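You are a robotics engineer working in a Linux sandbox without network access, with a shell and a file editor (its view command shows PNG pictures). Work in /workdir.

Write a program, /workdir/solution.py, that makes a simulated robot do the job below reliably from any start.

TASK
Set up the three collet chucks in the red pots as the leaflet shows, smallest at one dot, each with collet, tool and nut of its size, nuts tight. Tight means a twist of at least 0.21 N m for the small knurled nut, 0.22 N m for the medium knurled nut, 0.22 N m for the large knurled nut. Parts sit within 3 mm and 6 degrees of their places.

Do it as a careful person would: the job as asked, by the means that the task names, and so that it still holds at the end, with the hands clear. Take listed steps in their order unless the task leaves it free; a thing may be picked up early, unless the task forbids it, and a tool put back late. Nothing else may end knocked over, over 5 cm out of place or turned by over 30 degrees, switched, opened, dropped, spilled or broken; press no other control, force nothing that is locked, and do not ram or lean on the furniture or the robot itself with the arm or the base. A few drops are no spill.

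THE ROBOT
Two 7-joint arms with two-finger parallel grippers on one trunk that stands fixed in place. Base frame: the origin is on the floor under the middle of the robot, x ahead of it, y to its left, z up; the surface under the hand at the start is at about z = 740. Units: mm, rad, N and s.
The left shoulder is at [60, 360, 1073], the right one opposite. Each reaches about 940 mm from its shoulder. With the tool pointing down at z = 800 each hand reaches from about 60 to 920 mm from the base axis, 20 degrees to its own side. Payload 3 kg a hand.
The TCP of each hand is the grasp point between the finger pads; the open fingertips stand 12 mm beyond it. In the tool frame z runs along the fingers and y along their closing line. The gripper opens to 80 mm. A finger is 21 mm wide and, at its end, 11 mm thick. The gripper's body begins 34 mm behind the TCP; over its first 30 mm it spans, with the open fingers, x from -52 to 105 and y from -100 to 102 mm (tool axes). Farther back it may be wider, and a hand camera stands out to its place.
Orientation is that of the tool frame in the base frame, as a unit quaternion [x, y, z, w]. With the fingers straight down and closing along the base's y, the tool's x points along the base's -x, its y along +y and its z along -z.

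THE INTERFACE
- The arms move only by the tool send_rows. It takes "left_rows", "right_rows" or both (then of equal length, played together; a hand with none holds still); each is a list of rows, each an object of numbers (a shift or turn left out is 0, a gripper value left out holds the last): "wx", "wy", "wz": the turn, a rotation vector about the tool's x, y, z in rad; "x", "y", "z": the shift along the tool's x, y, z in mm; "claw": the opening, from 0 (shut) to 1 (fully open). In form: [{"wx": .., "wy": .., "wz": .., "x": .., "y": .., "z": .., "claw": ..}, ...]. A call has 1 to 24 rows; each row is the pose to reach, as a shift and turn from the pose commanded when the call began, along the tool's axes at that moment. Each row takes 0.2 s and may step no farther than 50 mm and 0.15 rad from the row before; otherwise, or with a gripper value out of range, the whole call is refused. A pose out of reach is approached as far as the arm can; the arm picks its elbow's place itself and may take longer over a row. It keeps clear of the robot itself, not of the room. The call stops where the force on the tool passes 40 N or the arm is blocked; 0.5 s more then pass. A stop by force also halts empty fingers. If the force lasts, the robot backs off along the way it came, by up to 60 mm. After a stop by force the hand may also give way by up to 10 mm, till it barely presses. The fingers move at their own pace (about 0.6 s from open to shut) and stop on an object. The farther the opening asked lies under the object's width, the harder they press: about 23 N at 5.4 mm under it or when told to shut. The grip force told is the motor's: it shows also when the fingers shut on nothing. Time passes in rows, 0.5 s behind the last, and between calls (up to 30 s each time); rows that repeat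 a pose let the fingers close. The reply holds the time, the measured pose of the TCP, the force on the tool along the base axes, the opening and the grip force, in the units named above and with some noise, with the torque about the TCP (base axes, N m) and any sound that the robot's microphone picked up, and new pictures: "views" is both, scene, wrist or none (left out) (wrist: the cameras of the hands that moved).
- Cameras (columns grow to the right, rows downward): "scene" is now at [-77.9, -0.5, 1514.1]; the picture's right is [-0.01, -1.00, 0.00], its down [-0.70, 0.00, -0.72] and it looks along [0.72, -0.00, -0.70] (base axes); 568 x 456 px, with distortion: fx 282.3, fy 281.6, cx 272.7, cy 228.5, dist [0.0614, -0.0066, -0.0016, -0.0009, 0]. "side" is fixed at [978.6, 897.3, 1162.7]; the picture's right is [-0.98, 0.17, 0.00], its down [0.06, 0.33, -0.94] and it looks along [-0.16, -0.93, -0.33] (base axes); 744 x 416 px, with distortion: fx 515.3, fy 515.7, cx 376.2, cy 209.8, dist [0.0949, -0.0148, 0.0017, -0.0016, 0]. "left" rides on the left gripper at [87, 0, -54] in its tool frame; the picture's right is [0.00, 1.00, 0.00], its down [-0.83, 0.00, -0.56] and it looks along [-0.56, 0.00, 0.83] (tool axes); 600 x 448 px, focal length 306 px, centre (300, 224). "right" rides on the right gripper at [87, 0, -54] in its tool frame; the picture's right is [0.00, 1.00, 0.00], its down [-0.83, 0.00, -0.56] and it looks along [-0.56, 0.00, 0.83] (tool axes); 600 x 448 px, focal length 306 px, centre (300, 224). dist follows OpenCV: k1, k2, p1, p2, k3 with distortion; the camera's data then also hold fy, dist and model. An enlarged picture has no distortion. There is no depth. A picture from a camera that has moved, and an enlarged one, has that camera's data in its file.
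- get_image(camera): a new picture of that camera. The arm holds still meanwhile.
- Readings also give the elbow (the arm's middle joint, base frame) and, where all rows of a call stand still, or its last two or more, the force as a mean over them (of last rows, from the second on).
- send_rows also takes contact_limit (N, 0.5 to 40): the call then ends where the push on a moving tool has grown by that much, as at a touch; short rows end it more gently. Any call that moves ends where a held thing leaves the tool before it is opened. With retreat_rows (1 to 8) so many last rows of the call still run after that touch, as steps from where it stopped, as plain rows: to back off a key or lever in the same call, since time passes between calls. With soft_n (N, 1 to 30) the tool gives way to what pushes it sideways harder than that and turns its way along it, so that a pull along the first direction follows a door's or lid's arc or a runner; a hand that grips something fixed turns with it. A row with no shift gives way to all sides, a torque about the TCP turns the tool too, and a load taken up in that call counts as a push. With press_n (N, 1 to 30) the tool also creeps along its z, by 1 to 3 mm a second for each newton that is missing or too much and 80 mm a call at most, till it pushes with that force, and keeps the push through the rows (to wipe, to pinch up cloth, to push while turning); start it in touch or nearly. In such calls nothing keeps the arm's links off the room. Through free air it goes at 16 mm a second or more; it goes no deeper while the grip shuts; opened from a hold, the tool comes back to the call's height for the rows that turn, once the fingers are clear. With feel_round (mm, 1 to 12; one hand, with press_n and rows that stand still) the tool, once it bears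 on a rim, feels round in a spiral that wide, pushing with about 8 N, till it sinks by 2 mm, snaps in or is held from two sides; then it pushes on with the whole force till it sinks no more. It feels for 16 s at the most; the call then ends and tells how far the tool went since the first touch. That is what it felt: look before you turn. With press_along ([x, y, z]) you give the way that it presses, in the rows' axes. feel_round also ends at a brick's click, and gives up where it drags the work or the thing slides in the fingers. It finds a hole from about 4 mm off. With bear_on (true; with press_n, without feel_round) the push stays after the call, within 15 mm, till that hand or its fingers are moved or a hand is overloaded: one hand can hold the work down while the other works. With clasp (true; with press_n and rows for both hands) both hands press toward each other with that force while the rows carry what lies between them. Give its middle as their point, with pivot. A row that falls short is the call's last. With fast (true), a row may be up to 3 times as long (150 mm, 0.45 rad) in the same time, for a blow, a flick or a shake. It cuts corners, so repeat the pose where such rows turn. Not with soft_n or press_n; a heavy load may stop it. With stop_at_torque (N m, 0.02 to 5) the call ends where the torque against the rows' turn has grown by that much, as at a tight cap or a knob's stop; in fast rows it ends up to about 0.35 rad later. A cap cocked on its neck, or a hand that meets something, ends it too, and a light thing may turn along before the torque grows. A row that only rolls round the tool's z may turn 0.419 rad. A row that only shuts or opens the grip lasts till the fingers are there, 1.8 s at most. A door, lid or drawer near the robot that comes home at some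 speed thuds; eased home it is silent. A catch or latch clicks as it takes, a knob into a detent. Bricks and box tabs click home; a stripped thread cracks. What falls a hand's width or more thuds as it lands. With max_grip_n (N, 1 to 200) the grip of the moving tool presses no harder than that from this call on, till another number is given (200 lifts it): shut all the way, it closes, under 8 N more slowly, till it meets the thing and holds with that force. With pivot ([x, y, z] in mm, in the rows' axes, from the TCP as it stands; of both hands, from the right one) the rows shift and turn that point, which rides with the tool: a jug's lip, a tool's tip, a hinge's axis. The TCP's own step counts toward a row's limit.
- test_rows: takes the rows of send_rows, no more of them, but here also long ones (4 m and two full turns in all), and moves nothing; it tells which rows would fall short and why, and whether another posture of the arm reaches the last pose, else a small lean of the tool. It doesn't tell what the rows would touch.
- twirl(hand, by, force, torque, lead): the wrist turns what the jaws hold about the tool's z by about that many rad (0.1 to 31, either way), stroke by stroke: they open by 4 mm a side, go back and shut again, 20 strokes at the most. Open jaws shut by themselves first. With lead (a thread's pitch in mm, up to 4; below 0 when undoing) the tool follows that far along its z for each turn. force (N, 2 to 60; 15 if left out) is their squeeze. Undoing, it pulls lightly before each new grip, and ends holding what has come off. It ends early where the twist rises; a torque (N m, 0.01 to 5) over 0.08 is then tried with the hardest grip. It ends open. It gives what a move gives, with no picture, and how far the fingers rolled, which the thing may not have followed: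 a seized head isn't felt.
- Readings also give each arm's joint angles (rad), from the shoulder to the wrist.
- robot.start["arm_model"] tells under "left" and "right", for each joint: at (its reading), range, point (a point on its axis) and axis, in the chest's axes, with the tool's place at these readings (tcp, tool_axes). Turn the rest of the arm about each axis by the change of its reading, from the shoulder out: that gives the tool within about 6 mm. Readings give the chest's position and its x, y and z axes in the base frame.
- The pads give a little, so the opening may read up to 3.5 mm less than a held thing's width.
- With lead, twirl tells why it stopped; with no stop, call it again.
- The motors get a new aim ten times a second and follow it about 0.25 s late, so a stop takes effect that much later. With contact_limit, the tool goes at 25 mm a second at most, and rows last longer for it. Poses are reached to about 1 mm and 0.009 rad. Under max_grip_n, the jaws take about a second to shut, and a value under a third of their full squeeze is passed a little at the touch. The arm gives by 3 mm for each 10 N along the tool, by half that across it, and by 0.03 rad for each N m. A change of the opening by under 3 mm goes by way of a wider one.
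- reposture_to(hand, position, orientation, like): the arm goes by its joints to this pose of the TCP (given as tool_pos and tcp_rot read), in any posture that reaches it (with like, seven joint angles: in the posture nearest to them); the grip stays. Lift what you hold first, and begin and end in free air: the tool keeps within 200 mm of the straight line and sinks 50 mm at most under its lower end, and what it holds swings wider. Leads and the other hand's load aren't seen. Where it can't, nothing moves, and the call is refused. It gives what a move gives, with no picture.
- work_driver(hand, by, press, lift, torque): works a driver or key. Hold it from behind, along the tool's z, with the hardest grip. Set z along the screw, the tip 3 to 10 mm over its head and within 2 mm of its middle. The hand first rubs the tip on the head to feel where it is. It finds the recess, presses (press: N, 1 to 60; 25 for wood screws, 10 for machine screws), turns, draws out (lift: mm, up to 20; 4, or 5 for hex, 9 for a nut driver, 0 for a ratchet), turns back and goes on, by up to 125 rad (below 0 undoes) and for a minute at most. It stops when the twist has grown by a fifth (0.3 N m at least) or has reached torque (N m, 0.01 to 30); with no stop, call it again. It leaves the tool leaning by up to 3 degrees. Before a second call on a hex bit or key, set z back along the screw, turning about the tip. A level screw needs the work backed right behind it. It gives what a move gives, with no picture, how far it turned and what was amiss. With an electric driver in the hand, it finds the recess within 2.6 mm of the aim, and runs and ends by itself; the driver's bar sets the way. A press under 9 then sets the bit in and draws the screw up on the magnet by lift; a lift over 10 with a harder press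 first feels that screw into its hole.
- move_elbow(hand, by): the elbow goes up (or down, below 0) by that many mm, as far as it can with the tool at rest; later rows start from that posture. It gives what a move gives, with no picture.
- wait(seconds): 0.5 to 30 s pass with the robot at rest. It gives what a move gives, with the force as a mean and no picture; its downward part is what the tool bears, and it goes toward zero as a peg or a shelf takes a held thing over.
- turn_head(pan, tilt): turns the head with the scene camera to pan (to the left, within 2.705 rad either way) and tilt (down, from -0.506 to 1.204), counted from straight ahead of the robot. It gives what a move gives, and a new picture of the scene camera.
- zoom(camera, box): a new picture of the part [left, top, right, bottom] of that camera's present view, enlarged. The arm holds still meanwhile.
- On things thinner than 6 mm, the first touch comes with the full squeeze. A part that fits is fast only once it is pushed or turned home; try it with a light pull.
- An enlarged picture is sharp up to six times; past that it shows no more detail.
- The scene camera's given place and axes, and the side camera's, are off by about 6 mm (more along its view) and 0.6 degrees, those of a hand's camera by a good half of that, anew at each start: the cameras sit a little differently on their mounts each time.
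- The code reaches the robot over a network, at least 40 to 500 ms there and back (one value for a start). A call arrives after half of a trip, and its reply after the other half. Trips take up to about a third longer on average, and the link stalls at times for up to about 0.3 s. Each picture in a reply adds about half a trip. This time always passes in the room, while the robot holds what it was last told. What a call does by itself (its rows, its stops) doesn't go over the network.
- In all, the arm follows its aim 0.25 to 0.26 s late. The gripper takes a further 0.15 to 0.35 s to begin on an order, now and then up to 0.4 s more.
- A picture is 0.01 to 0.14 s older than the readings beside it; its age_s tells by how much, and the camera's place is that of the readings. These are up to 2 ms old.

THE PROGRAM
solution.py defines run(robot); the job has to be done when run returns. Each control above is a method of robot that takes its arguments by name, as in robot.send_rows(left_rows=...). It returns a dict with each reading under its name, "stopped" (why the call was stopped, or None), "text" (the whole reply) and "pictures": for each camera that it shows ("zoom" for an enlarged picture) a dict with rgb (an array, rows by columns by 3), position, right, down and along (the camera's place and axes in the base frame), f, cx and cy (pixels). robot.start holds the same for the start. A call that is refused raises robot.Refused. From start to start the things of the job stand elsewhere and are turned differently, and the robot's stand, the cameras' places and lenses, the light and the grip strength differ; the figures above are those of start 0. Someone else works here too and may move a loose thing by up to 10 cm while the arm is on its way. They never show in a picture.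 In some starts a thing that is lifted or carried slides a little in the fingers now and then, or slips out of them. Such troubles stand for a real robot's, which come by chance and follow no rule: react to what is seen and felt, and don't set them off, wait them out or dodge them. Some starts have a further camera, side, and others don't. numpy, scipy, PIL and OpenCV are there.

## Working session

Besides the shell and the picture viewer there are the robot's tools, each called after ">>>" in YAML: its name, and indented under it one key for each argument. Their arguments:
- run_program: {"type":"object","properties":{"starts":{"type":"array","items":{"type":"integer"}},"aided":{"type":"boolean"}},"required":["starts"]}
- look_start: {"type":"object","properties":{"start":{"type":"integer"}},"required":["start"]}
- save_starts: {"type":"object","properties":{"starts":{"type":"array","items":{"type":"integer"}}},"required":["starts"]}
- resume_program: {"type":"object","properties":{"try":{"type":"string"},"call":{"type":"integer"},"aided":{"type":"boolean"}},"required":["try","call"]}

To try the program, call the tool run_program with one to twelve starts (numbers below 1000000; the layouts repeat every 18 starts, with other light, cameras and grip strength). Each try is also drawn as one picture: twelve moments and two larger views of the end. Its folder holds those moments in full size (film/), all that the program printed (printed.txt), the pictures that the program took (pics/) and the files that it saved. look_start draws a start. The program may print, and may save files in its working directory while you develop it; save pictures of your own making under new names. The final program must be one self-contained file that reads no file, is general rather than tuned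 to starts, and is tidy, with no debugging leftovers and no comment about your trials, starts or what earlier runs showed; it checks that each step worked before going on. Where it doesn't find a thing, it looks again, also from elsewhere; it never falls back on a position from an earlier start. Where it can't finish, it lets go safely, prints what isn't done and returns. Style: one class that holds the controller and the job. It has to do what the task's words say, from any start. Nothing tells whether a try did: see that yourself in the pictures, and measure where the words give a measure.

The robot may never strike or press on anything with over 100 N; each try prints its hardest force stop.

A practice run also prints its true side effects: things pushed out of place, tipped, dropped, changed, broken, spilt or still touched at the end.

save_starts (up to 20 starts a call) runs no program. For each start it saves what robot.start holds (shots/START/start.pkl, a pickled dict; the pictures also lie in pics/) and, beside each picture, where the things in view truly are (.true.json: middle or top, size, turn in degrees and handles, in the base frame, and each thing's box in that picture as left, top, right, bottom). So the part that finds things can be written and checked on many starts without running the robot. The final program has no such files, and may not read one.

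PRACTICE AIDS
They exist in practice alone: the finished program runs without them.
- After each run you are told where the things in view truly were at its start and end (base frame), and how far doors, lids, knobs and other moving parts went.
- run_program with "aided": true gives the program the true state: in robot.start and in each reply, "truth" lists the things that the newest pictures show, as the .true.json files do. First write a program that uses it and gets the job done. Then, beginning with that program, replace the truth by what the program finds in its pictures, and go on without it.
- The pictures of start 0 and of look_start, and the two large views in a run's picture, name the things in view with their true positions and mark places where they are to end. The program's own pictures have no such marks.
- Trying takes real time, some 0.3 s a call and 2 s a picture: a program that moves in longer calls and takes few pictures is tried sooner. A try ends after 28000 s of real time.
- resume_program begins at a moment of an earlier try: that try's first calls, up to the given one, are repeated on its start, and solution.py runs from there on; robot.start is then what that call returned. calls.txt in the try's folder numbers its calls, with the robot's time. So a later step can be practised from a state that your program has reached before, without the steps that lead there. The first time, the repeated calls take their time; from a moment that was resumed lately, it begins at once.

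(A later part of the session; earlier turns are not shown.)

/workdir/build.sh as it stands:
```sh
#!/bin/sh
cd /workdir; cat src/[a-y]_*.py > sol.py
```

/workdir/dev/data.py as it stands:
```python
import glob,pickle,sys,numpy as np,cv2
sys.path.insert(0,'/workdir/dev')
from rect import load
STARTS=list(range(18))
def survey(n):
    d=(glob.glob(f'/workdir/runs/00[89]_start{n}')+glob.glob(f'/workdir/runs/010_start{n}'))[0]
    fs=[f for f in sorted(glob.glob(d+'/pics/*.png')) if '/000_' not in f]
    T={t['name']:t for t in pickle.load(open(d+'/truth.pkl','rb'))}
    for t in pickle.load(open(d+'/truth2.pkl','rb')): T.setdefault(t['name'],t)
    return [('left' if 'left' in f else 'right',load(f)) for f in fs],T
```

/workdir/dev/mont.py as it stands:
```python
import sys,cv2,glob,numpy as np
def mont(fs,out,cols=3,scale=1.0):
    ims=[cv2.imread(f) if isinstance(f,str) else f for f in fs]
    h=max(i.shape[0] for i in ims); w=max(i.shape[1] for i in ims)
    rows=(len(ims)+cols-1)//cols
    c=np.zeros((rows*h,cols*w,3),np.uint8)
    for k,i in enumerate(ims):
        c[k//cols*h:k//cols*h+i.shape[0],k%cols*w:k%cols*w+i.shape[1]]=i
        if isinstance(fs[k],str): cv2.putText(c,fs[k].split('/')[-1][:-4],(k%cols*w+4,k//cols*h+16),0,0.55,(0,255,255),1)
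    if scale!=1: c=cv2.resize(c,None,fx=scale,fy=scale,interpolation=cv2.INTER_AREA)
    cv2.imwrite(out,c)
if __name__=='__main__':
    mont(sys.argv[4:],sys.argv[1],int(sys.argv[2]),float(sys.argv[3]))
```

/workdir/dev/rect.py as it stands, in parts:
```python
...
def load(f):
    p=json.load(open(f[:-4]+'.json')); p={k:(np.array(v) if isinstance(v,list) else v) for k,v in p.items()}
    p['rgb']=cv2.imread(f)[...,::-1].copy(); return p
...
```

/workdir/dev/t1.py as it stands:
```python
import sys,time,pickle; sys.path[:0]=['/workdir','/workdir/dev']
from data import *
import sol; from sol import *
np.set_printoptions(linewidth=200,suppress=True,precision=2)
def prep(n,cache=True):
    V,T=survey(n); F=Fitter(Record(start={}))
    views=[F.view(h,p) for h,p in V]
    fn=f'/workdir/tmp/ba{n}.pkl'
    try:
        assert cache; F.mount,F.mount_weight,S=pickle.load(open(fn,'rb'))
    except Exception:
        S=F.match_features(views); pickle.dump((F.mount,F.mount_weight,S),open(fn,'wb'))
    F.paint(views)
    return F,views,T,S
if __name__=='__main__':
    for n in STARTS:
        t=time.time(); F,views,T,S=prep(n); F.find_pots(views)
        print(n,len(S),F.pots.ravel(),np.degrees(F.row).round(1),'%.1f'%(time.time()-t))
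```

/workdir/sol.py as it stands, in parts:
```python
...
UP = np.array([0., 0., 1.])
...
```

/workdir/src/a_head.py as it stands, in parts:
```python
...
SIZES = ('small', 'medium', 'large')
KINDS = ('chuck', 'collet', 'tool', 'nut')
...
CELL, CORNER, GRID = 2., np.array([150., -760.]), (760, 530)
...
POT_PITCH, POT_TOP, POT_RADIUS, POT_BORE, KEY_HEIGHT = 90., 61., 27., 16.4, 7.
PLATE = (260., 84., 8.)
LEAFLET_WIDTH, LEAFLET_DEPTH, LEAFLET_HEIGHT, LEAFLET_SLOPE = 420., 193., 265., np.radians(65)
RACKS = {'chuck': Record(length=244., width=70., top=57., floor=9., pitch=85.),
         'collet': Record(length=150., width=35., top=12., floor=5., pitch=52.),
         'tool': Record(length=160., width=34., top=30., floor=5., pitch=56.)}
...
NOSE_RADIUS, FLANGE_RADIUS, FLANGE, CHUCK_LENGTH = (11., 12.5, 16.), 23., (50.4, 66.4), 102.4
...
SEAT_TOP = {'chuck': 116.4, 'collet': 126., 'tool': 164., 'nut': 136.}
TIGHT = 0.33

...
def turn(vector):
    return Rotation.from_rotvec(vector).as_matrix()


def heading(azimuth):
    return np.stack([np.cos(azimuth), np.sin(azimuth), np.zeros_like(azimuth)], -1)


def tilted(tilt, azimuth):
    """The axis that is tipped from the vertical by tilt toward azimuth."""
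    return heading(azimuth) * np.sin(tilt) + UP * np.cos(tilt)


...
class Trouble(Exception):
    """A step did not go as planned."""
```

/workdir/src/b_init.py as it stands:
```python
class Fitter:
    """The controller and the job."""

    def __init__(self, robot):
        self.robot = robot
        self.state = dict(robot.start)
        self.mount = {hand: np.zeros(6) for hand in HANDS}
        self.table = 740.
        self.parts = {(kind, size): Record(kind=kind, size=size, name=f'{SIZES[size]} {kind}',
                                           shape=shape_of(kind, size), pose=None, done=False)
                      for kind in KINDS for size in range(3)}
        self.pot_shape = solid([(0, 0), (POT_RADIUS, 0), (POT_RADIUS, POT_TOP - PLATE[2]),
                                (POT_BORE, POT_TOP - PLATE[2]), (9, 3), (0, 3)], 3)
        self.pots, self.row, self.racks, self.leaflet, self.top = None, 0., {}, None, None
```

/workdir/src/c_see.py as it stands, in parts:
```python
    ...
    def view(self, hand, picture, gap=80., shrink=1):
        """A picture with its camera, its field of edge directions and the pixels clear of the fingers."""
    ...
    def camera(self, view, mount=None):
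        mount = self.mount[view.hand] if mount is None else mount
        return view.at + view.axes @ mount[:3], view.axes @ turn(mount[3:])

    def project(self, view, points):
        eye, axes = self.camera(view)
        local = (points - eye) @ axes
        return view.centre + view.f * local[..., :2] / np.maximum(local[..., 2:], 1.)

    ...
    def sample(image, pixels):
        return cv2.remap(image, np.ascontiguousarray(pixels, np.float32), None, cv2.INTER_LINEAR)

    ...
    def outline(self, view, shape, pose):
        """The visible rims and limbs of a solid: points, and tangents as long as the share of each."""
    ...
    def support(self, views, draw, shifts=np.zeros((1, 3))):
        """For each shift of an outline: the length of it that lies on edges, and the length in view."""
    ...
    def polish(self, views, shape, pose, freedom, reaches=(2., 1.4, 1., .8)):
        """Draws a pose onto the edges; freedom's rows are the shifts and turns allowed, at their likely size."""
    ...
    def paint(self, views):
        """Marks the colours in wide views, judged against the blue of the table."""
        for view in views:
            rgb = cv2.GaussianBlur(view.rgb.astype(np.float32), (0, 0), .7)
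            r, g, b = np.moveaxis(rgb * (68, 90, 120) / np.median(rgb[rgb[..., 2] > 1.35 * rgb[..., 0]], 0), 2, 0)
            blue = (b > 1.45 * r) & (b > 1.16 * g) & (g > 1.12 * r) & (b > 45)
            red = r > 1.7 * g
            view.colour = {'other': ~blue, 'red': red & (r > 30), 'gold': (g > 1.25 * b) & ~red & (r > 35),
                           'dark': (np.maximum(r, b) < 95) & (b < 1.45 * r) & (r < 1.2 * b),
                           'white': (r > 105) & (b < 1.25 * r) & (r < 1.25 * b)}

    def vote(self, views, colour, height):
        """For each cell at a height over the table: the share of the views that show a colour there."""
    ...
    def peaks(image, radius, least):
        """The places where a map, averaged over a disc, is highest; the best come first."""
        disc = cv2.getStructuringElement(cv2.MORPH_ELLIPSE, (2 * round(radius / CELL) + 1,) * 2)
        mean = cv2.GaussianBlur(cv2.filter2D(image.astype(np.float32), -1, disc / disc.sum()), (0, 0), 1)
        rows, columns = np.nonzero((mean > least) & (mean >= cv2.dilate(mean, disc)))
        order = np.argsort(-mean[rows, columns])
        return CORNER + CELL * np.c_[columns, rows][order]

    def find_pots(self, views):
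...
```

```bash
cd /workdir && python3 - <<'E'
import re
s=open('src/a_head.py').read()
s=s.replace("PLATE = (260., 84., 8.)","PLATE = (270., 85., 8.)")
s=re.sub(r"RACKS = \{.*?\)\}\n", """RACKS = {'chuck': Record(foot=(250., 100., 5.), block=(250., 70., 58.), floor=9., pitch=85.),
         'collet': Record(foot=(190., 38., 5.), block=(160., 38., 12.), floor=5., pitch=56.),
         'tool': Record(foot=(190., 36., 5.), block=(160., 35., 30.), floor=5., pitch=56.)}
""", s, flags=re.S)
open('src/a_head.py','w').write(s)
s=open('src/c_see.py').read()
s=s.replace("{'other': ~blue, 'red'","{'blue': blue, 'other': ~blue, 'red'")
s+='''    def find_rectangle(self, image, length, width, band, open_back=False):
        """Where a filled rectangle stands out best from a clear band round it."""
        x, y = np.meshgrid(*[CELL * np.arange(-1, 1.001, 1 / round(np.hypot(length, width) / 2 / CELL + band))] * 2)
        x, y = x * len(x) // 2, y * len(x) // 2

        def best(yaw):
            u, v = x * np.cos(yaw) + y * np.sin(yaw), y * np.cos(yaw) - x * np.sin(yaw)
            beyond = np.maximum(abs(u) - length / 2, abs(v) - width / 2)
            counted = v < 0 if open_back else True
            inner, outer = (beyond < 0) & counted, (beyond > 0) & (beyond < band) & counted
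            score = cv2.filter2D(image, -1, (inner / inner.sum() - outer / outer.sum()).astype(np.float32))
            _, value, _, cell = cv2.minMaxLoc(score)
            return Record(score=value, yaw=yaw, at=CORNER + CELL * np.array(cell))

        rough = max(map(best, np.radians(np.arange(0, 360 if open_back else 180, 4))), key=lambda r: r.score)
        return max(map(best, rough.yaw + np.radians(np.arange(-3, 3.1, .5))), key=lambda r: r.score)

    @staticmethod
    def local(place):
        """The grid's coordinates along and across something that stands at place.at, turned by place.yaw."""
        y, x = np.ogrid[:GRID[0], :GRID[1]]
        x, y = CORNER[0] + CELL * x - place.at[0], CORNER[1] + CELL * y - place.at[1]
        return x * np.cos(place.yaw) + y * np.sin(place.yaw), y * np.cos(place.yaw) - x * np.sin(place.yaw)

    def footprint(self, place, length, width):
        u, v = self.local(place)
        return (abs(u) <= length / 2) & (abs(v) <= width / 2)

    def find_fixtures(self, views):
        """The table's extent, the leaflet's stand and the racks, as a map of heights."""
        blue = cv2.morphologyEx((self.vote(views, 'blue', 0) > .6).astype(np.uint8), cv2.MORPH_OPEN, np.ones((9, 9)))
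        self.bench = cv2.fillConvexPoly(np.zeros(GRID, np.uint8), cv2.convexHull(cv2.findNonZero(blue)), 1) > 0
        taken = self.vote(views, 'other', 3) ** 3
        stand = self.find_rectangle(taken, LEAFLET_WIDTH, LEAFLET_DEPTH, 16, open_back=True)
        if heading(stand.yaw + np.pi / 2)[:2] @ (stand.at - self.pots[1]) < 0:
            stand.yaw += np.pi
        depth = self.local(stand)[1] + LEAFLET_DEPTH / 2
        self.leaflet = self.footprint(stand, LEAFLET_WIDTH + 4, LEAFLET_DEPTH + 4)
        self.ground = self.leaflet * np.clip((depth + 4) * np.tan(LEAFLET_SLOPE), 0, LEAFLET_HEIGHT)
        plate = self.footprint(Record(at=self.pots.mean(0), yaw=self.row), *PLATE[:2])
        self.ground[plate] = PLATE[2]
        taken[self.leaflet | plate] = 0
        places = []
        for rack in RACKS.values():
            places.append(self.find_rectangle(taken, *rack.foot[:2], 8))
            taken[self.footprint(places[-1], *rack.foot[:2])] = 0
        self.scores = [stand] + places
        if min(place.score for place in places + [stand]) < .4:
            raise Trouble('the racks and the leaflet were not all found')

        def top_edges(rack, place):
            along, across = heading(place.yaw), heading(place.yaw + np.pi / 2)
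            points = [np.r_[place.at, self.table + rack.block[2]] + along * u + across * side * rack.block[1] / 2
                      for u in np.linspace(-.45, .45, 20) * rack.block[0] for side in (-1, 1)]
            found, total = self.support(views, lambda view: (np.array(points), np.tile(along, (40, 1))),
                                        across * np.arange(-2, 2.1, .5)[:, None])
            return (found / total).max()

        places = max((places, [places[0], places[2], places[1]]),
                     key=lambda way: sum(map(top_edges, RACKS.values(), way)))
        for (kind, rack), place in zip(RACKS.items(), places):
            self.holes[kind] = place.at + heading(place.yaw)[:2] * rack.pitch * np.array([[-1], [0], [1]])
            for length, width, height in (rack.foot, rack.block):
                self.ground[self.footprint(place, length, width)] = height

'''
s=s.replace("""        x, y = np.meshgrid(*[CELL * np.arange(-1, 1.001, 1 / round(np.hypot(length, width) / 2 / CELL + band))] * 2)
        x, y = x * len(x) // 2, y * len(x) // 2
""","""        half = round((np.hypot(length, width) / 2 + band) / CELL)
        x, y = np.meshgrid(*[CELL * np.arange(-half, half + 1)] * 2)
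""")
open('src/c_see.py','w').write(s)
s=open('src/b_init.py').read()
s=s.replace("self.pots, self.row, self.racks, self.leaflet, self.top = None, 0., {}, None, None","self.pots, self.row, self.holes = None, 0., {}\n        self.bench = self.leaflet = self.ground = None")
open('src/b_init.py','w').write(s)
E
./build.sh; cat > dev/t4.py <<'E'
from t1 import *
for n in STARTS:
    t=time.time(); F,views,T,S=prep(n); F.find_pots(views); F.find_fixtures(views)
    pickle.dump({k:getattr(F,k) for k in 'pots row holes bench leaflet ground'.split()},open(f'/workdir/tmp/fx{n}.pkl','wb'))
    L=T.get('leaflet'); st=F.scores[0]
    print(n,[round(p.score,2) for p in F.scores],st.at,np.degrees(st.yaw).round(1),L and (L['centre'][:2],L['yaw']),[(k[:3],(v[1]-F.pots[1]).round().tolist()) for k,v in F.holes.items()],'%.1f'%(time.time()-t))
E
python3 dev/t4.py
```

```text
0 [0.94, 0.81, 0.87, 0.71] [ 368. -146.] 96.0 ([368.0, -147.0], 96.0) [('chu', [8.0, -250.0]), ('col', [20.0, 280.0]), ('too', [-90.0, 280.0])] 11.9
1 [0.94, 0.78, 0.83, 0.66] [974. -20.] 256.5 None [('chu', [-10.0, 250.0]), ('col', [-16.0, -664.0]), ('too', [90.0, -280.0])] 11.0
2 [0.95, 0.82, 0.85, 0.74] [ 948. -162.] 272.5 None [('chu', [-10.0, 250.0]), ('col', [-20.0, -280.0]), ('too', [90.0, -280.0])] 11.2
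3 [0.93, 0.76, 0.83, 0.67] [984.  32.] 265.5 ([984.0, 31.0], -94.0) [('chu', [-11.0, 250.0]), ('col', [45.0, 664.0]), ('too', [89.0, -280.0])] 12.8
4 [0.91, 0.78, 0.83, 0.68] [814. -52.] 271.0 ([815.0, -53.0], -89.0) [('chu', [-10.0, 250.0]), ('col', [-20.0, -280.0]), ('too', [90.0, -280.0])] 16.2
5 [0.93, 0.82, 0.85, 0.7] [896.  -2.] 269.0 ([895.0, -2.0], -91.0) [('chu', [-12.0, 250.0]), ('col', [-22.0, -280.0]), ('too', [88.0, -280.0])] 16.4
6 [0.92, 0.72, 0.82, 0.67] [840.  42.] 259.0 ([842.0, 44.0], -101.0) [('chu', [-10.0, 251.0]), ('col', [-20.0, -281.0]), ('too', [90.0, -281.0])] 14.9
7 [0.95, 0.8, 0.84, 0.76] [944.  88.] 267.5 None [('chu', [-10.0, 249.0]), ('col', [42.0, 663.0]), ('too', [90.0, -279.0])] 17.4
8 [0.93, 0.76, 0.87, 0.66] [874.  66.] 259.0 ([874.0, 67.0], -101.0) [('chu', [-11.0, 251.0]), ('col', [-21.0, -279.0]), ('too', [89.0, -279.0])] 17.1
9 [0.93, 0.83, 0.82, 0.66] [910.  46.] 281.5 ([911.0, 46.0], -79.0) [('chu', [-10.0, 249.0]), ('col', [-18.0, -281.0]), ('too', [90.0, -279.0])] 17.5
10 [0.91, 0.79, 0.85, 0.65] [938. 204.] 260.5 None [('chu', [-10.0, 251.0]), ('col', [-18.0, -281.0]), ('too', [90.0, -281.0])] 20.6
11 [0.9, 0.74, 0.84, 0.7] [794. -12.] 276.5 ([795.0, -12.0], -84.0) [('chu', [-9.0, 249.0]), ('col', [-19.0, -279.0]), ('too', [91.0, -279.0])] 20.9
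12 [0.93, 0.82, 0.84, 0.74] [934.  46.] 275.0 None [('chu', [-11.0, 251.0]), ('col', [-19.0, -279.0]), ('too', [91.0, -279.0])] 24.2
13 [0.91, 0.76, 0.81, 0.65] [978. 150.] 265.5 None [('chu', [-12.0, 250.0]), ('col', [-20.0, -280.0]), ('too', [90.0, -280.0])] 27.3
14 [0.92, 0.79, 0.83, 0.67] [880.  36.] 266.5 ([883.0, 37.0], -94.0) [('chu', [-9.0, 251.0]), ('col', [-21.0, -279.0]), ('too', [91.0, -279.0])] 22.5
15 [0.94, 0.75, 0.83, 0.68] [942.  56.] 266.5 None [('chu', [-10.0, 250.0]), ('col', [-22.0, -280.0]), ('too', [88.0, -280.0])] 25.3
16 [0.95, 0.79, 0.86, 0.68] [960. 138.] 274.5 None [('chu', [-9.0, 250.0]), ('col', [-21.0, -280.0]), ('too', [89.0, -280.0])] 25.3
17 [0.88, 0.8, 0.86, 0.67] [772. -42.] 281.0 ([773.0, -42.0], -79.0) [('chu', [-8.0, 251.0]), ('col', [-20.0, -279.0]), ('too', [90.0, -279.0])] 24.3
```

```bash
cd /workdir && python3 - <<'E'
import re
s=open('src/c_see.py').read()
a=s.index("    def find_rectangle("); b=s.index("    @staticmethod\n    def local(")
s=s[:a]+'''    def find_rectangle(self, image, length, width, band, open_back=False):
        """Where a filled rectangle stands out best from a clear band round it (or round its front half)."""
        u, v, band, span = *np.round(np.array([length / 2, width / 2, band]) / CELL).astype(int), 300
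        inner, outer = (u, v, 0 if open_back else v), (u + band, v + band, 0 if open_back else v + band)

        def best(yaw):
            axes = turn(UP * yaw)[:2, :2]
            origin = (self.pots[1] - CORNER) / CELL - axes @ (span, span)
            turned = cv2.warpAffine(image, np.c_[axes, origin], (2 * span, 2 * span),
                                    flags=cv2.INTER_LINEAR | cv2.WARP_INVERSE_MAP)
            sums = [cv2.boxFilter(turned, -1, (2 * a + 1, b + c + 1), anchor=(a, b), normalize=False)
                    for a, b, c in (inner, outer)]
            areas = [float((2 * a + 1) * (b + c + 1)) for a, b, c in (inner, outer)]
            _, score, _, cell = cv2.minMaxLoc(sums[0] / areas[0] - (sums[1] - sums[0]) / (areas[1] - areas[0]))
            return Record(score=score, yaw=yaw, at=CORNER + CELL * (origin + axes @ cell))

        rough = max(map(best, np.radians(np.arange(0, 360 if open_back else 180, 4))), key=lambda r: r.score)
        return max(map(best, rough.yaw + np.radians(np.arange(-3, 3.1, .5))), key=lambda r: r.score)

'''+s[b:]
s=s.replace("taken[self.leaflet | plate] = 0","taken[self.leaflet | plate | ~self.bench] = 0")
open('src/c_see.py','w').write(s)
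E
./build.sh; time python3 dev/t4.py; uptime; ps aux --sort=-%cpu | head -5
```

```text
0 [0.95, 0.82, 0.91, 0.85] [ 368.15 -146.02] 96.0 ([368.0, -147.0], 96.0) [('chu', [8.0, -250.0]), ('col', [20.0, 278.0]), ('too', [-90.0, 280.0])] 10.0
1 [0.95, 0.79, 0.91, 0.84] [974.45 -19.15] 256.5 None [('chu', [-10.0, 250.0]), ('col', [-20.0, -280.0]), ('too', [90.0, -280.0])] 9.9
2 [0.97, 0.81, 0.89, 0.83] [ 947.67 -162.33] 272.5 None [('chu', [-10.0, 250.0]), ('col', [-20.0, -280.0]), ('too', [90.0, -280.0])] 9.7
3 [0.95, 0.78, 0.87, 0.81] [983.62  31.  ] 266.0 ([984.0, 31.0], -94.0) [('chu', [-10.0, 250.0]), ('col', [-20.0, -280.0]), ('too', [90.0, -281.0])] 9.3
4 [0.92, 0.77, 0.88, 0.82] [814.39 -51.39] 271.0 ([815.0, -53.0], -89.0) [('chu', [-10.0, 250.0]), ('col', [-20.0, -280.0]), ('too', [90.0, -280.0])] 9.3
5 [0.94, 0.82, 0.89, 0.84] [896.48  -1.27] 268.5 ([895.0, -2.0], -91.0) [('chu', [-12.0, 250.0]), ('col', [-20.0, -278.0]), ('too', [88.0, -279.0])] 8.9
6 [0.93, 0.74, 0.91, 0.82] [841.38  44.15] 259.0 ([842.0, 44.0], -101.0) [('chu', [-10.0, 250.0]), ('col', [-20.0, -280.0]), ('too', [90.0, -280.0])] 7.0
7 [0.96, 0.8, 0.91, 0.83] [945.01  87.48] 268.0 None [('chu', [-10.0, 250.0]), ('col', [-20.0, -280.0]), ('too', [90.0, -280.0])] 6.4
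8 [0.95, 0.76, 0.86, 0.85] [874.19  65.99] 259.0 ([874.0, 67.0], -101.0) [('chu', [-10.0, 250.0]), ('col', [-20.0, -280.0]), ('too', [90.0, -280.0])] 5.7
9 [0.94, 0.83, 0.88, 0.82] [910.86  45.12] 281.0 ([911.0, 46.0], -79.0) [('chu', [-12.0, 250.0]), ('col', [-20.0, -280.0]), ('too', [90.0, -280.0])] 5.2
10 [0.9, 0.8, 0.86, 0.85] [938.38 204.62] 261.0 None [('chu', [-10.0, 250.0]), ('col', [-20.0, -280.0]), ('too', [90.0, -280.0])] 4.6
11 [0.92, 0.74, 0.9, 0.82] [794.01 -12.33] 276.5 ([795.0, -12.0], -84.0) [('chu', [-10.0, 250.0]), ('col', [-20.0, -280.0]), ('too', [90.0, -279.0])] 4.2
12 [0.94, 0.82, 0.91, 0.83] [933.28  46.84] 275.0 None [('chu', [-10.0, 250.0]), ('col', [-20.0, -280.0]), ('too', [90.0, -279.0])] 3.9
13 [0.92, 0.78, 0.85, 0.8] [979.32 149.49] 265.5 None [('chu', [-12.0, 250.0]), ('col', [-20.0, -280.0]), ('too', [90.0, -278.0])] 3.8
14 [0.94, 0.78, 0.86, 0.81] [881.37  36.5 ] 266.5 ([883.0, 37.0], -94.0) [('chu', [-10.0, 250.0]), ('col', [-20.0, -278.0]), ('too', [90.0, -280.0])] 3.9
15 [0.95, 0.77, 0.89, 0.83] [942.8   57.91] 266.5 None [('chu', [-10.0, 250.0]), ('col', [-20.0, -280.0]), ('too', [90.0, -281.0])] 4.1
16 [0.96, 0.8, 0.89, 0.84] [960.89 137.02] 274.5 None [('chu', [-10.0, 250.0]), ('col', [-20.0, -280.0]), ('too', [90.0, -281.0])] 3.7
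17 [0.89, 0.8, 0.9, 0.85] [772.43 -42.18] 281.0 ([773.0, -42.0], -79.0) [('chu', [-10.0, 250.0]), ('col', [-20.0, -280.0]), ('too', [90.0, -280.0])] 3.6
 11:33:08 up  1:21,  0 users,  load average: 1.18, 0.97, 0.55
USER       PID %CPU %MEM    VSZ   RSS TTY      STAT START   TIME COMMAND
root      2030  0.5  0.0      0     0 ?        I    11:17   0:04 [kdamond.0]
root         1  0.4  0.3  67012 12860 ?        S<Ll 10:11   0:21 /process_api --firecracker-init --addr 0.0.0.0:2024 --max-ws-buffer-size 32768 --block-local-connections --log-vsock-port 5002 --control-vsock-port 5001 --listen-vsock-port 2024 --tcp-readiness-only --auth-required
root      2043  0.0  0.0      0     0 ?        I    11:17   0:00 [kworker/0:0-events]
real	1m55.789s
user	1m56.006s
sys	0m6.899s
```

```bash
cd /workdir && cat > src/d_parts.py <<'E'
    # ---------------------------------------------------------------- finding parts

    @staticmethod
    def cells(points):
        cell = np.round((points[..., :2] - CORNER) / CELL).astype(int)
        return np.clip(cell[..., 1], 0, GRID[0] - 1), np.clip(cell[..., 0], 0, GRID[1] - 1)

    @staticmethod
    def middle(part, pose=None):
        pose = pose or part.pose
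        return pose.foot + pose.axis * (np.mean(FLANGE) if part.kind == 'chuck' else part.shape.length / 2)

    @staticmethod
    def lying_tilt(part):
        """The tilt at which a part lies on a level surface."""
        (r, z), tilts = part.shape.skin.T, np.radians(np.arange(70, 90.1, .5))[:, None]
        return tilts[(np.cos(tilts) * (part.shape.length * .55 - z) + np.sin(tilts) * r).max(1).argmin(), 0]

    def rest_pose(self, part, place, height, tilt=0., azimuth=0.):
        """The pose with the part's middle over a place and its lowest point at a height."""
        r, z = part.shape.skin.T
        pose = Record(foot=np.zeros(3), axis=tilted(tilt, azimuth))
        pose.foot = np.r_[place[:2] - self.middle(part, pose)[:2],
                          self.table + height - (z * np.cos(tilt) - r * np.sin(tilt)).min()]
        return pose

    def scan(self, views, part, poses, spread, step):
        """Slides each pose over the table to where it meets the most edges; the best come first."""
        steps = np.arange(-spread, spread + .1, step)
        shifts, tried = np.array([(x, y, 0) for x in steps for y in steps]), []
        for pose in poses:
            found, total = self.support(views, lambda view: self.outline(view, part.shape, pose), shifts)
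            merit = found - .15 * total
            tried.append(Record(foot=pose.foot + shifts[merit.argmax()], axis=pose.axis, merit=merit.max()))
        return sorted(tried, key=lambda pose: -pose.merit)

    def settle(self, stages, part, pose):
        """Polishes a resting pose, from coarse views to fine; it may leave its rest if that fits much better."""
        level = np.array([[4, 0, 0, 0, 0, 0], [0, 4, 0, 0, 0, 0], [0, 0, 0, 0, 0, .1]])
        for views in stages:
            pose = self.polish(views, part.shape, pose, level, (1.6, 1., .8))
        free = pose
        for views in stages:
            free = self.polish(views, part.shape, free, np.diag([4, 4, 4, .1, .1, .1]), (1.6, 1., .8))
        moved = np.linalg.norm(free.axis - pose.axis) > .06 or abs(free.foot[2] - pose.foot[2]) > 2.5
        return free if moved and free.match > pose.match + .05 else pose

    def identify(self, stages, kind, place, sizes, spread=10.):
        """The best pose near a place for each size of a kind of part."""
        heights = {round(float(self.ground[self.cells(place)]))}
        if kind in RACKS and np.linalg.norm(self.holes[kind] - place, axis=1).min() < 10:
            heights = {RACKS[kind].floor}
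        parts, best = [self.parts[kind, size] for size in sizes], {}
        for part in parts:
            poses = [self.rest_pose(part, place, height, tilt) for height in heights
                     for tilt in (0, np.pi)[:1 + (kind in ('collet', 'nut'))]]
            best[part.size] = [self.settle(stages[1:], part, pose)
                               for pose in self.scan(stages[1], part, poses, spread, 1.25)]
        if max(pose.match for poses in best.values() for pose in poses) < STANDS[kind]:
            part, height = parts[len(parts) // 2], min(heights)
            tilts = self.lying_tilt(part) - np.array([0, .25, .5, .75][:4 if kind == 'chuck' else 2])
            poses = [self.rest_pose(part, place, height, tilt, azimuth)
                     for tilt in tilts for azimuth in np.radians(np.arange(0, 360, 12))]
            for rough in self.scan(stages[0], part, poses, spread + 4, 2.5)[:4]:
                tilt, azimuth = np.arccos(rough.axis[2]), np.arctan2(rough.axis[1], rough.axis[0])
                for other in parts:
                    pose = self.rest_pose(other, self.middle(part, rough), height,
                                          tilt + self.lying_tilt(other) - self.lying_tilt(part), azimuth)
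                    best[other.size].append(self.settle(stages, other, self.scan(stages[0], other, [pose], 4, 2)[0]))
        return {size: max(poses, key=lambda pose: pose.merit) for size, poses in best.items()}

    def seeds(self, views, kind):
        """Places where the colours say that a part of this kind may be."""
        free = self.bench & ~self.leaflet
        if kind == 'chuck':
            return [*self.peaks(self.vote(views, 'dark', 62) * free, 20, .45),
                    *self.peaks(self.vote(views, 'dark', 26) * free * (self.ground == 0), 16, .35)]
        if kind == 'collet':
            return self.peaks(self.vote(views, 'gold', 16) * free, 7, .35)
        if kind == 'nut':
            return self.peaks(self.vote(views, 'dark', 14) * free * (self.ground == 0), 13, .5)
        return self.holes[kind]

    def find_parts(self, views, wanted):
        """Gives each of the wanted parts the best place that no other part explains better."""
        halved = [self.view(view.hand, view.picture, shrink=2) for view in views]
        claims = []
        for kind in KINDS:
            sizes = [part.size for part in wanted if part.kind == kind]
            for place in self.seeds(views, kind) if sizes else ():
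                spot = np.r_[place, self.table + 25]
                seeing = sorted((i for i, view in enumerate(views)
                                 if self.sample(view.clear, self.project(view, spot)[None, None]) > .9),
                                key=lambda i: np.linalg.norm(views[i].at - spot))[:6]
                if len(seeing) > 1:
                    stages = [[group[i] for i in seeing] for group in (halved, views)]
                    claims += [(self.parts[kind, size], pose)
                               for size, pose in self.identify(stages, kind, place, sizes).items()]
        self.claims = claims
        for part in wanted:
            part.pose = None
        for part, pose in sorted(claims, key=lambda claim: -claim[1].match):
            taken = any(other.pose and np.linalg.norm(self.middle(other) - self.middle(part, pose)) <
                        .8 * (other.shape.radius + part.shape.radius) for other in self.parts.values())
            if part.pose is None and not taken and pose.match > .2:
                part.pose = pose

E
sed -i "s/^TIGHT = 0.33/TIGHT = 0.33\nSTANDS = {'chuck': .35, 'collet': .45, 'tool': .25, 'nut': .4}/" src/a_head.py
./build.sh; cat > dev/t5.py <<'E'
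from t1 import *
NAMES={'chuck':['small collet chuck','medium collet chuck','large collet chuck'],'collet':[s+' gold collet' for s in SIZES],'tool':['black twist drill','silver edge finder','grey spot drill'],'nut':[s+' knurled nut' for s in SIZES]}
def full(n):
    F,views,T,S=prep(n); F.__dict__.update(pickle.load(open(f'/workdir/tmp/fx{n}.pkl','rb'))); return F,views,T
if __name__=='__main__':
  for n in (list(map(int,sys.argv[1:])) or STARTS):
    F,views,T=full(n); t=time.time(); F.find_parts(views,list(F.parts.values()))
    out=[]
    for (k,s),p in F.parts.items():
        tr=T[NAMES[k][s]]
        if p.pose is None: out.append(f'{k[:2]}{s}:NONE'); continue
        e=np.linalg.norm(p.pose.foot+p.pose.axis*p.shape.length/2-tr['centre']); dt=np.degrees(np.arccos(p.pose.axis[2]))-tr['tilt']
        riv=max([q.match for pp,q in F.claims if pp is not p and np.linalg.norm(F.middle(pp,q)-F.middle(p))<15]+[0])
        out.append(f"{k[:2]}{s}:{p.pose.match*100:.0f}/{riv*100:.0f}"+(f'!!{e:.0f},{dt:.0f}' if e>3 or abs(dt)>5 else ''))
    junk=max([q.match for pp,q in F.claims if all(o.pose is None or np.linalg.norm(F.middle(pp,q)-F.middle(o))>25 for o in F.parts.values())]+[0])
    print(n,' '.join(out),'junk %.2f'%junk,len(F.claims)//3,'%.0fs'%(time.time()-t),flush=True)
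    pickle.dump({k:p.pose for k,p in F.parts.items()},open(f'/workdir/tmp/pp{n}.pkl','wb'))
E
export OMP_NUM_THREADS=1 OPENBLAS_NUM_THREADS=1; (python3 dev/t5.py 0 2 5 6 7 > tmp/a.txt & python3 dev/t5.py 8 11 13 17 > tmp/b.txt; wait); cat tmp/a.txt tmp/b.txt
```

```text
Still running in the background as job /tmp/bash_jobs.1000/a0cc54251a10 (pid 2315).
```

```bash
cd /workdir; cat tmp/a.txt tmp/b.txt; uptime; cat /tmp/bash_jobs.1000/a0cc54251a10/stderr | tail
```

```text
0 ch0:30/23 ch1:33/33 ch2:31/24 co0:38/20 co1:43/27 co2:48/30 to0:28/12 to1:NONE to2:27/17 nu0:51/23 nu1:52/23 nu2:51/21 junk 0.30 43 288s
2 ch0:31/24 ch1:34/33 ch2:30/26 co0:33/20 co1:39/31 co2:43/26 to0:32/23!!55,90 to1:23/31!!36,90 to2:22/0 nu0:46/19 nu1:44/23 nu2:50/19 junk 0.27 23 96s
5 ch0:24/23 ch1:26/25 ch2:27/21 co0:32/20 co1:39/27 co2:46/28 to0:31/0!!56,90 to1:25/0!!57,90 to2:25/0 nu0:43/18 nu1:44/24 nu2:50/28 junk 0.29 23 99s
8 ch0:29/19 ch1:30/28 ch2:32/27 co0:25/15 co1:35/23 co2:35/28 to0:26/12 to1:21/21!!47,90 to2:26/25!!54,90 nu0:41/19 nu1:41/22 nu2:41/20 junk 0.24 19 172s
11 ch0:28/18 ch1:30/29 ch2:32/25 co0:26/16 co1:37/29 co2:37/25 to0:28/13 to1:NONE to2:24/0 nu0:49/18 nu1:47/22 nu2:49/25 junk 0.27 30 185s
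13 ch0:30/23 ch1:31/27 ch2:32/27 co0:26/21 co1:39/32 co2:45/33 to0:30/27!!103,89 to1:NONE to2:32/29!!54,89 nu0:42/19!!3,179 nu1:43/28 nu2:45/28 junk 0.25 22 100s
 11:43:40 up  1:31,  0 users,  load average: 2.01, 1.89, 1.27
```

```bash
kill -- -$(cat /tmp/bash_jobs.1000/a0cc54251a10/pid); cd /workdir; cat > dev/draw.py <<'E'
import cv2,numpy as np
def crop(F,view,shape,pose,half=None,size=240,edges=False,pts=None):
    c=pose.foot+pose.axis*shape.length/2; eye,ax=F.camera(view)
    half=half or shape.length*.5+shape.radius*.7
    h=view.f*half/((c-eye)@ax[:,2]); u=F.project(view,c); k=size/(2*h)
    M=np.array([[k,0,size/2-k*u[0]],[0,k,size/2-k*u[1]]])
    src=view.rgb[...,::-1] if not edges else cv2.cvtColor((np.hypot(view.edges[...,0],view.edges[...,1])*255).clip(0,255).astype(np.uint8),cv2.COLOR_GRAY2BGR)
    im=cv2.warpAffine(np.ascontiguousarray(src),M,(size,size),flags=cv2.INTER_CUBIC)
    if not edges: im=(255*(im/255.)**.7).astype(np.uint8)
    if pts is not False:
        P=F.outline(view,shape,pose)[0] if pts is None else pts
        for q in F.project(view,P)*k+M[:,2]: cv2.circle(im,(int(q[0]*8),int(q[1]*8)),7,(0,255,0) if not edges else (0,0,255),-1,cv2.LINE_AA,3)
    return im
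E
cat > dev/t6.py <<'E'
from t5 import *
from draw import crop
from mont import mont
F,views,T=full(13); ims=[]
for key in [('chuck',0),('chuck',2),('collet',0),('tool',1),('tool',0),('nut',0)]:
    p=F.parts[key]; tr=T[NAMES[key[0]][key[1]]]
    pose=Record(foot=np.r_[tr['centre'][:2],740+(5 if key[0]=='tool' else 0)],axis=UP)
    vs=[v for v in views if F.sample(v.clear,F.project(v,pose.foot+[0,0,30])[None,None])>.9]
    vs=sorted(vs,key=lambda v:np.linalg.norm(v.at-pose.foot))[:6]
    pose=F.polish(vs,p.shape,pose,3*np.eye(6)[:2]); print(key,pose)
    for v in vs[:4]: ims+=[crop(F,v,p.shape,pose,pts=False),crop(F,v,p.shape,pose,edges=True)]
mont(ims,'/workdir/tmp/m.png',8,1)
E
python3 dev/t6.py
```

```text
('chuck', 0) namespace(foot=array([600.38, 250.36, 740.  ]), axis=array([0., 0., 1.]), match=np.float64(0.30474366790672264), merit=np.float64(47.58374415916288))
('chuck', 2) namespace(foot=array([521.78, 217.41, 740.  ]), axis=array([0., 0., 1.]), match=np.float64(0.31540505485344267), merit=np.float64(68.31263543333375))
('collet', 0) namespace(foot=array([ 682.44, -205.82,  740.  ]), axis=array([0., 0., 1.]), match=np.float64(0.2559106845780205), merit=np.float64(10.018505330681057))
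('tool', 1) namespace(foot=array([ 760.15, -123.73,  745.  ]), axis=array([0., 0., 1.]), match=np.float64(0.17723113513682515), merit=np.float64(-3.03727978667915))
('tool', 0) namespace(foot=array([ 760.42, -235.36,  745.  ]), axis=array([0., 0., 1.]), match=np.float64(0.23145902085835998), merit=np.float64(3.2798782265581203))
('nut', 0) namespace(foot=array([ 601.58, -304.31,  740.  ]), axis=array([0., 0., 1.]), match=np.float64(0.4313088195804198), merit=np.float64(70.87785826838692))
```

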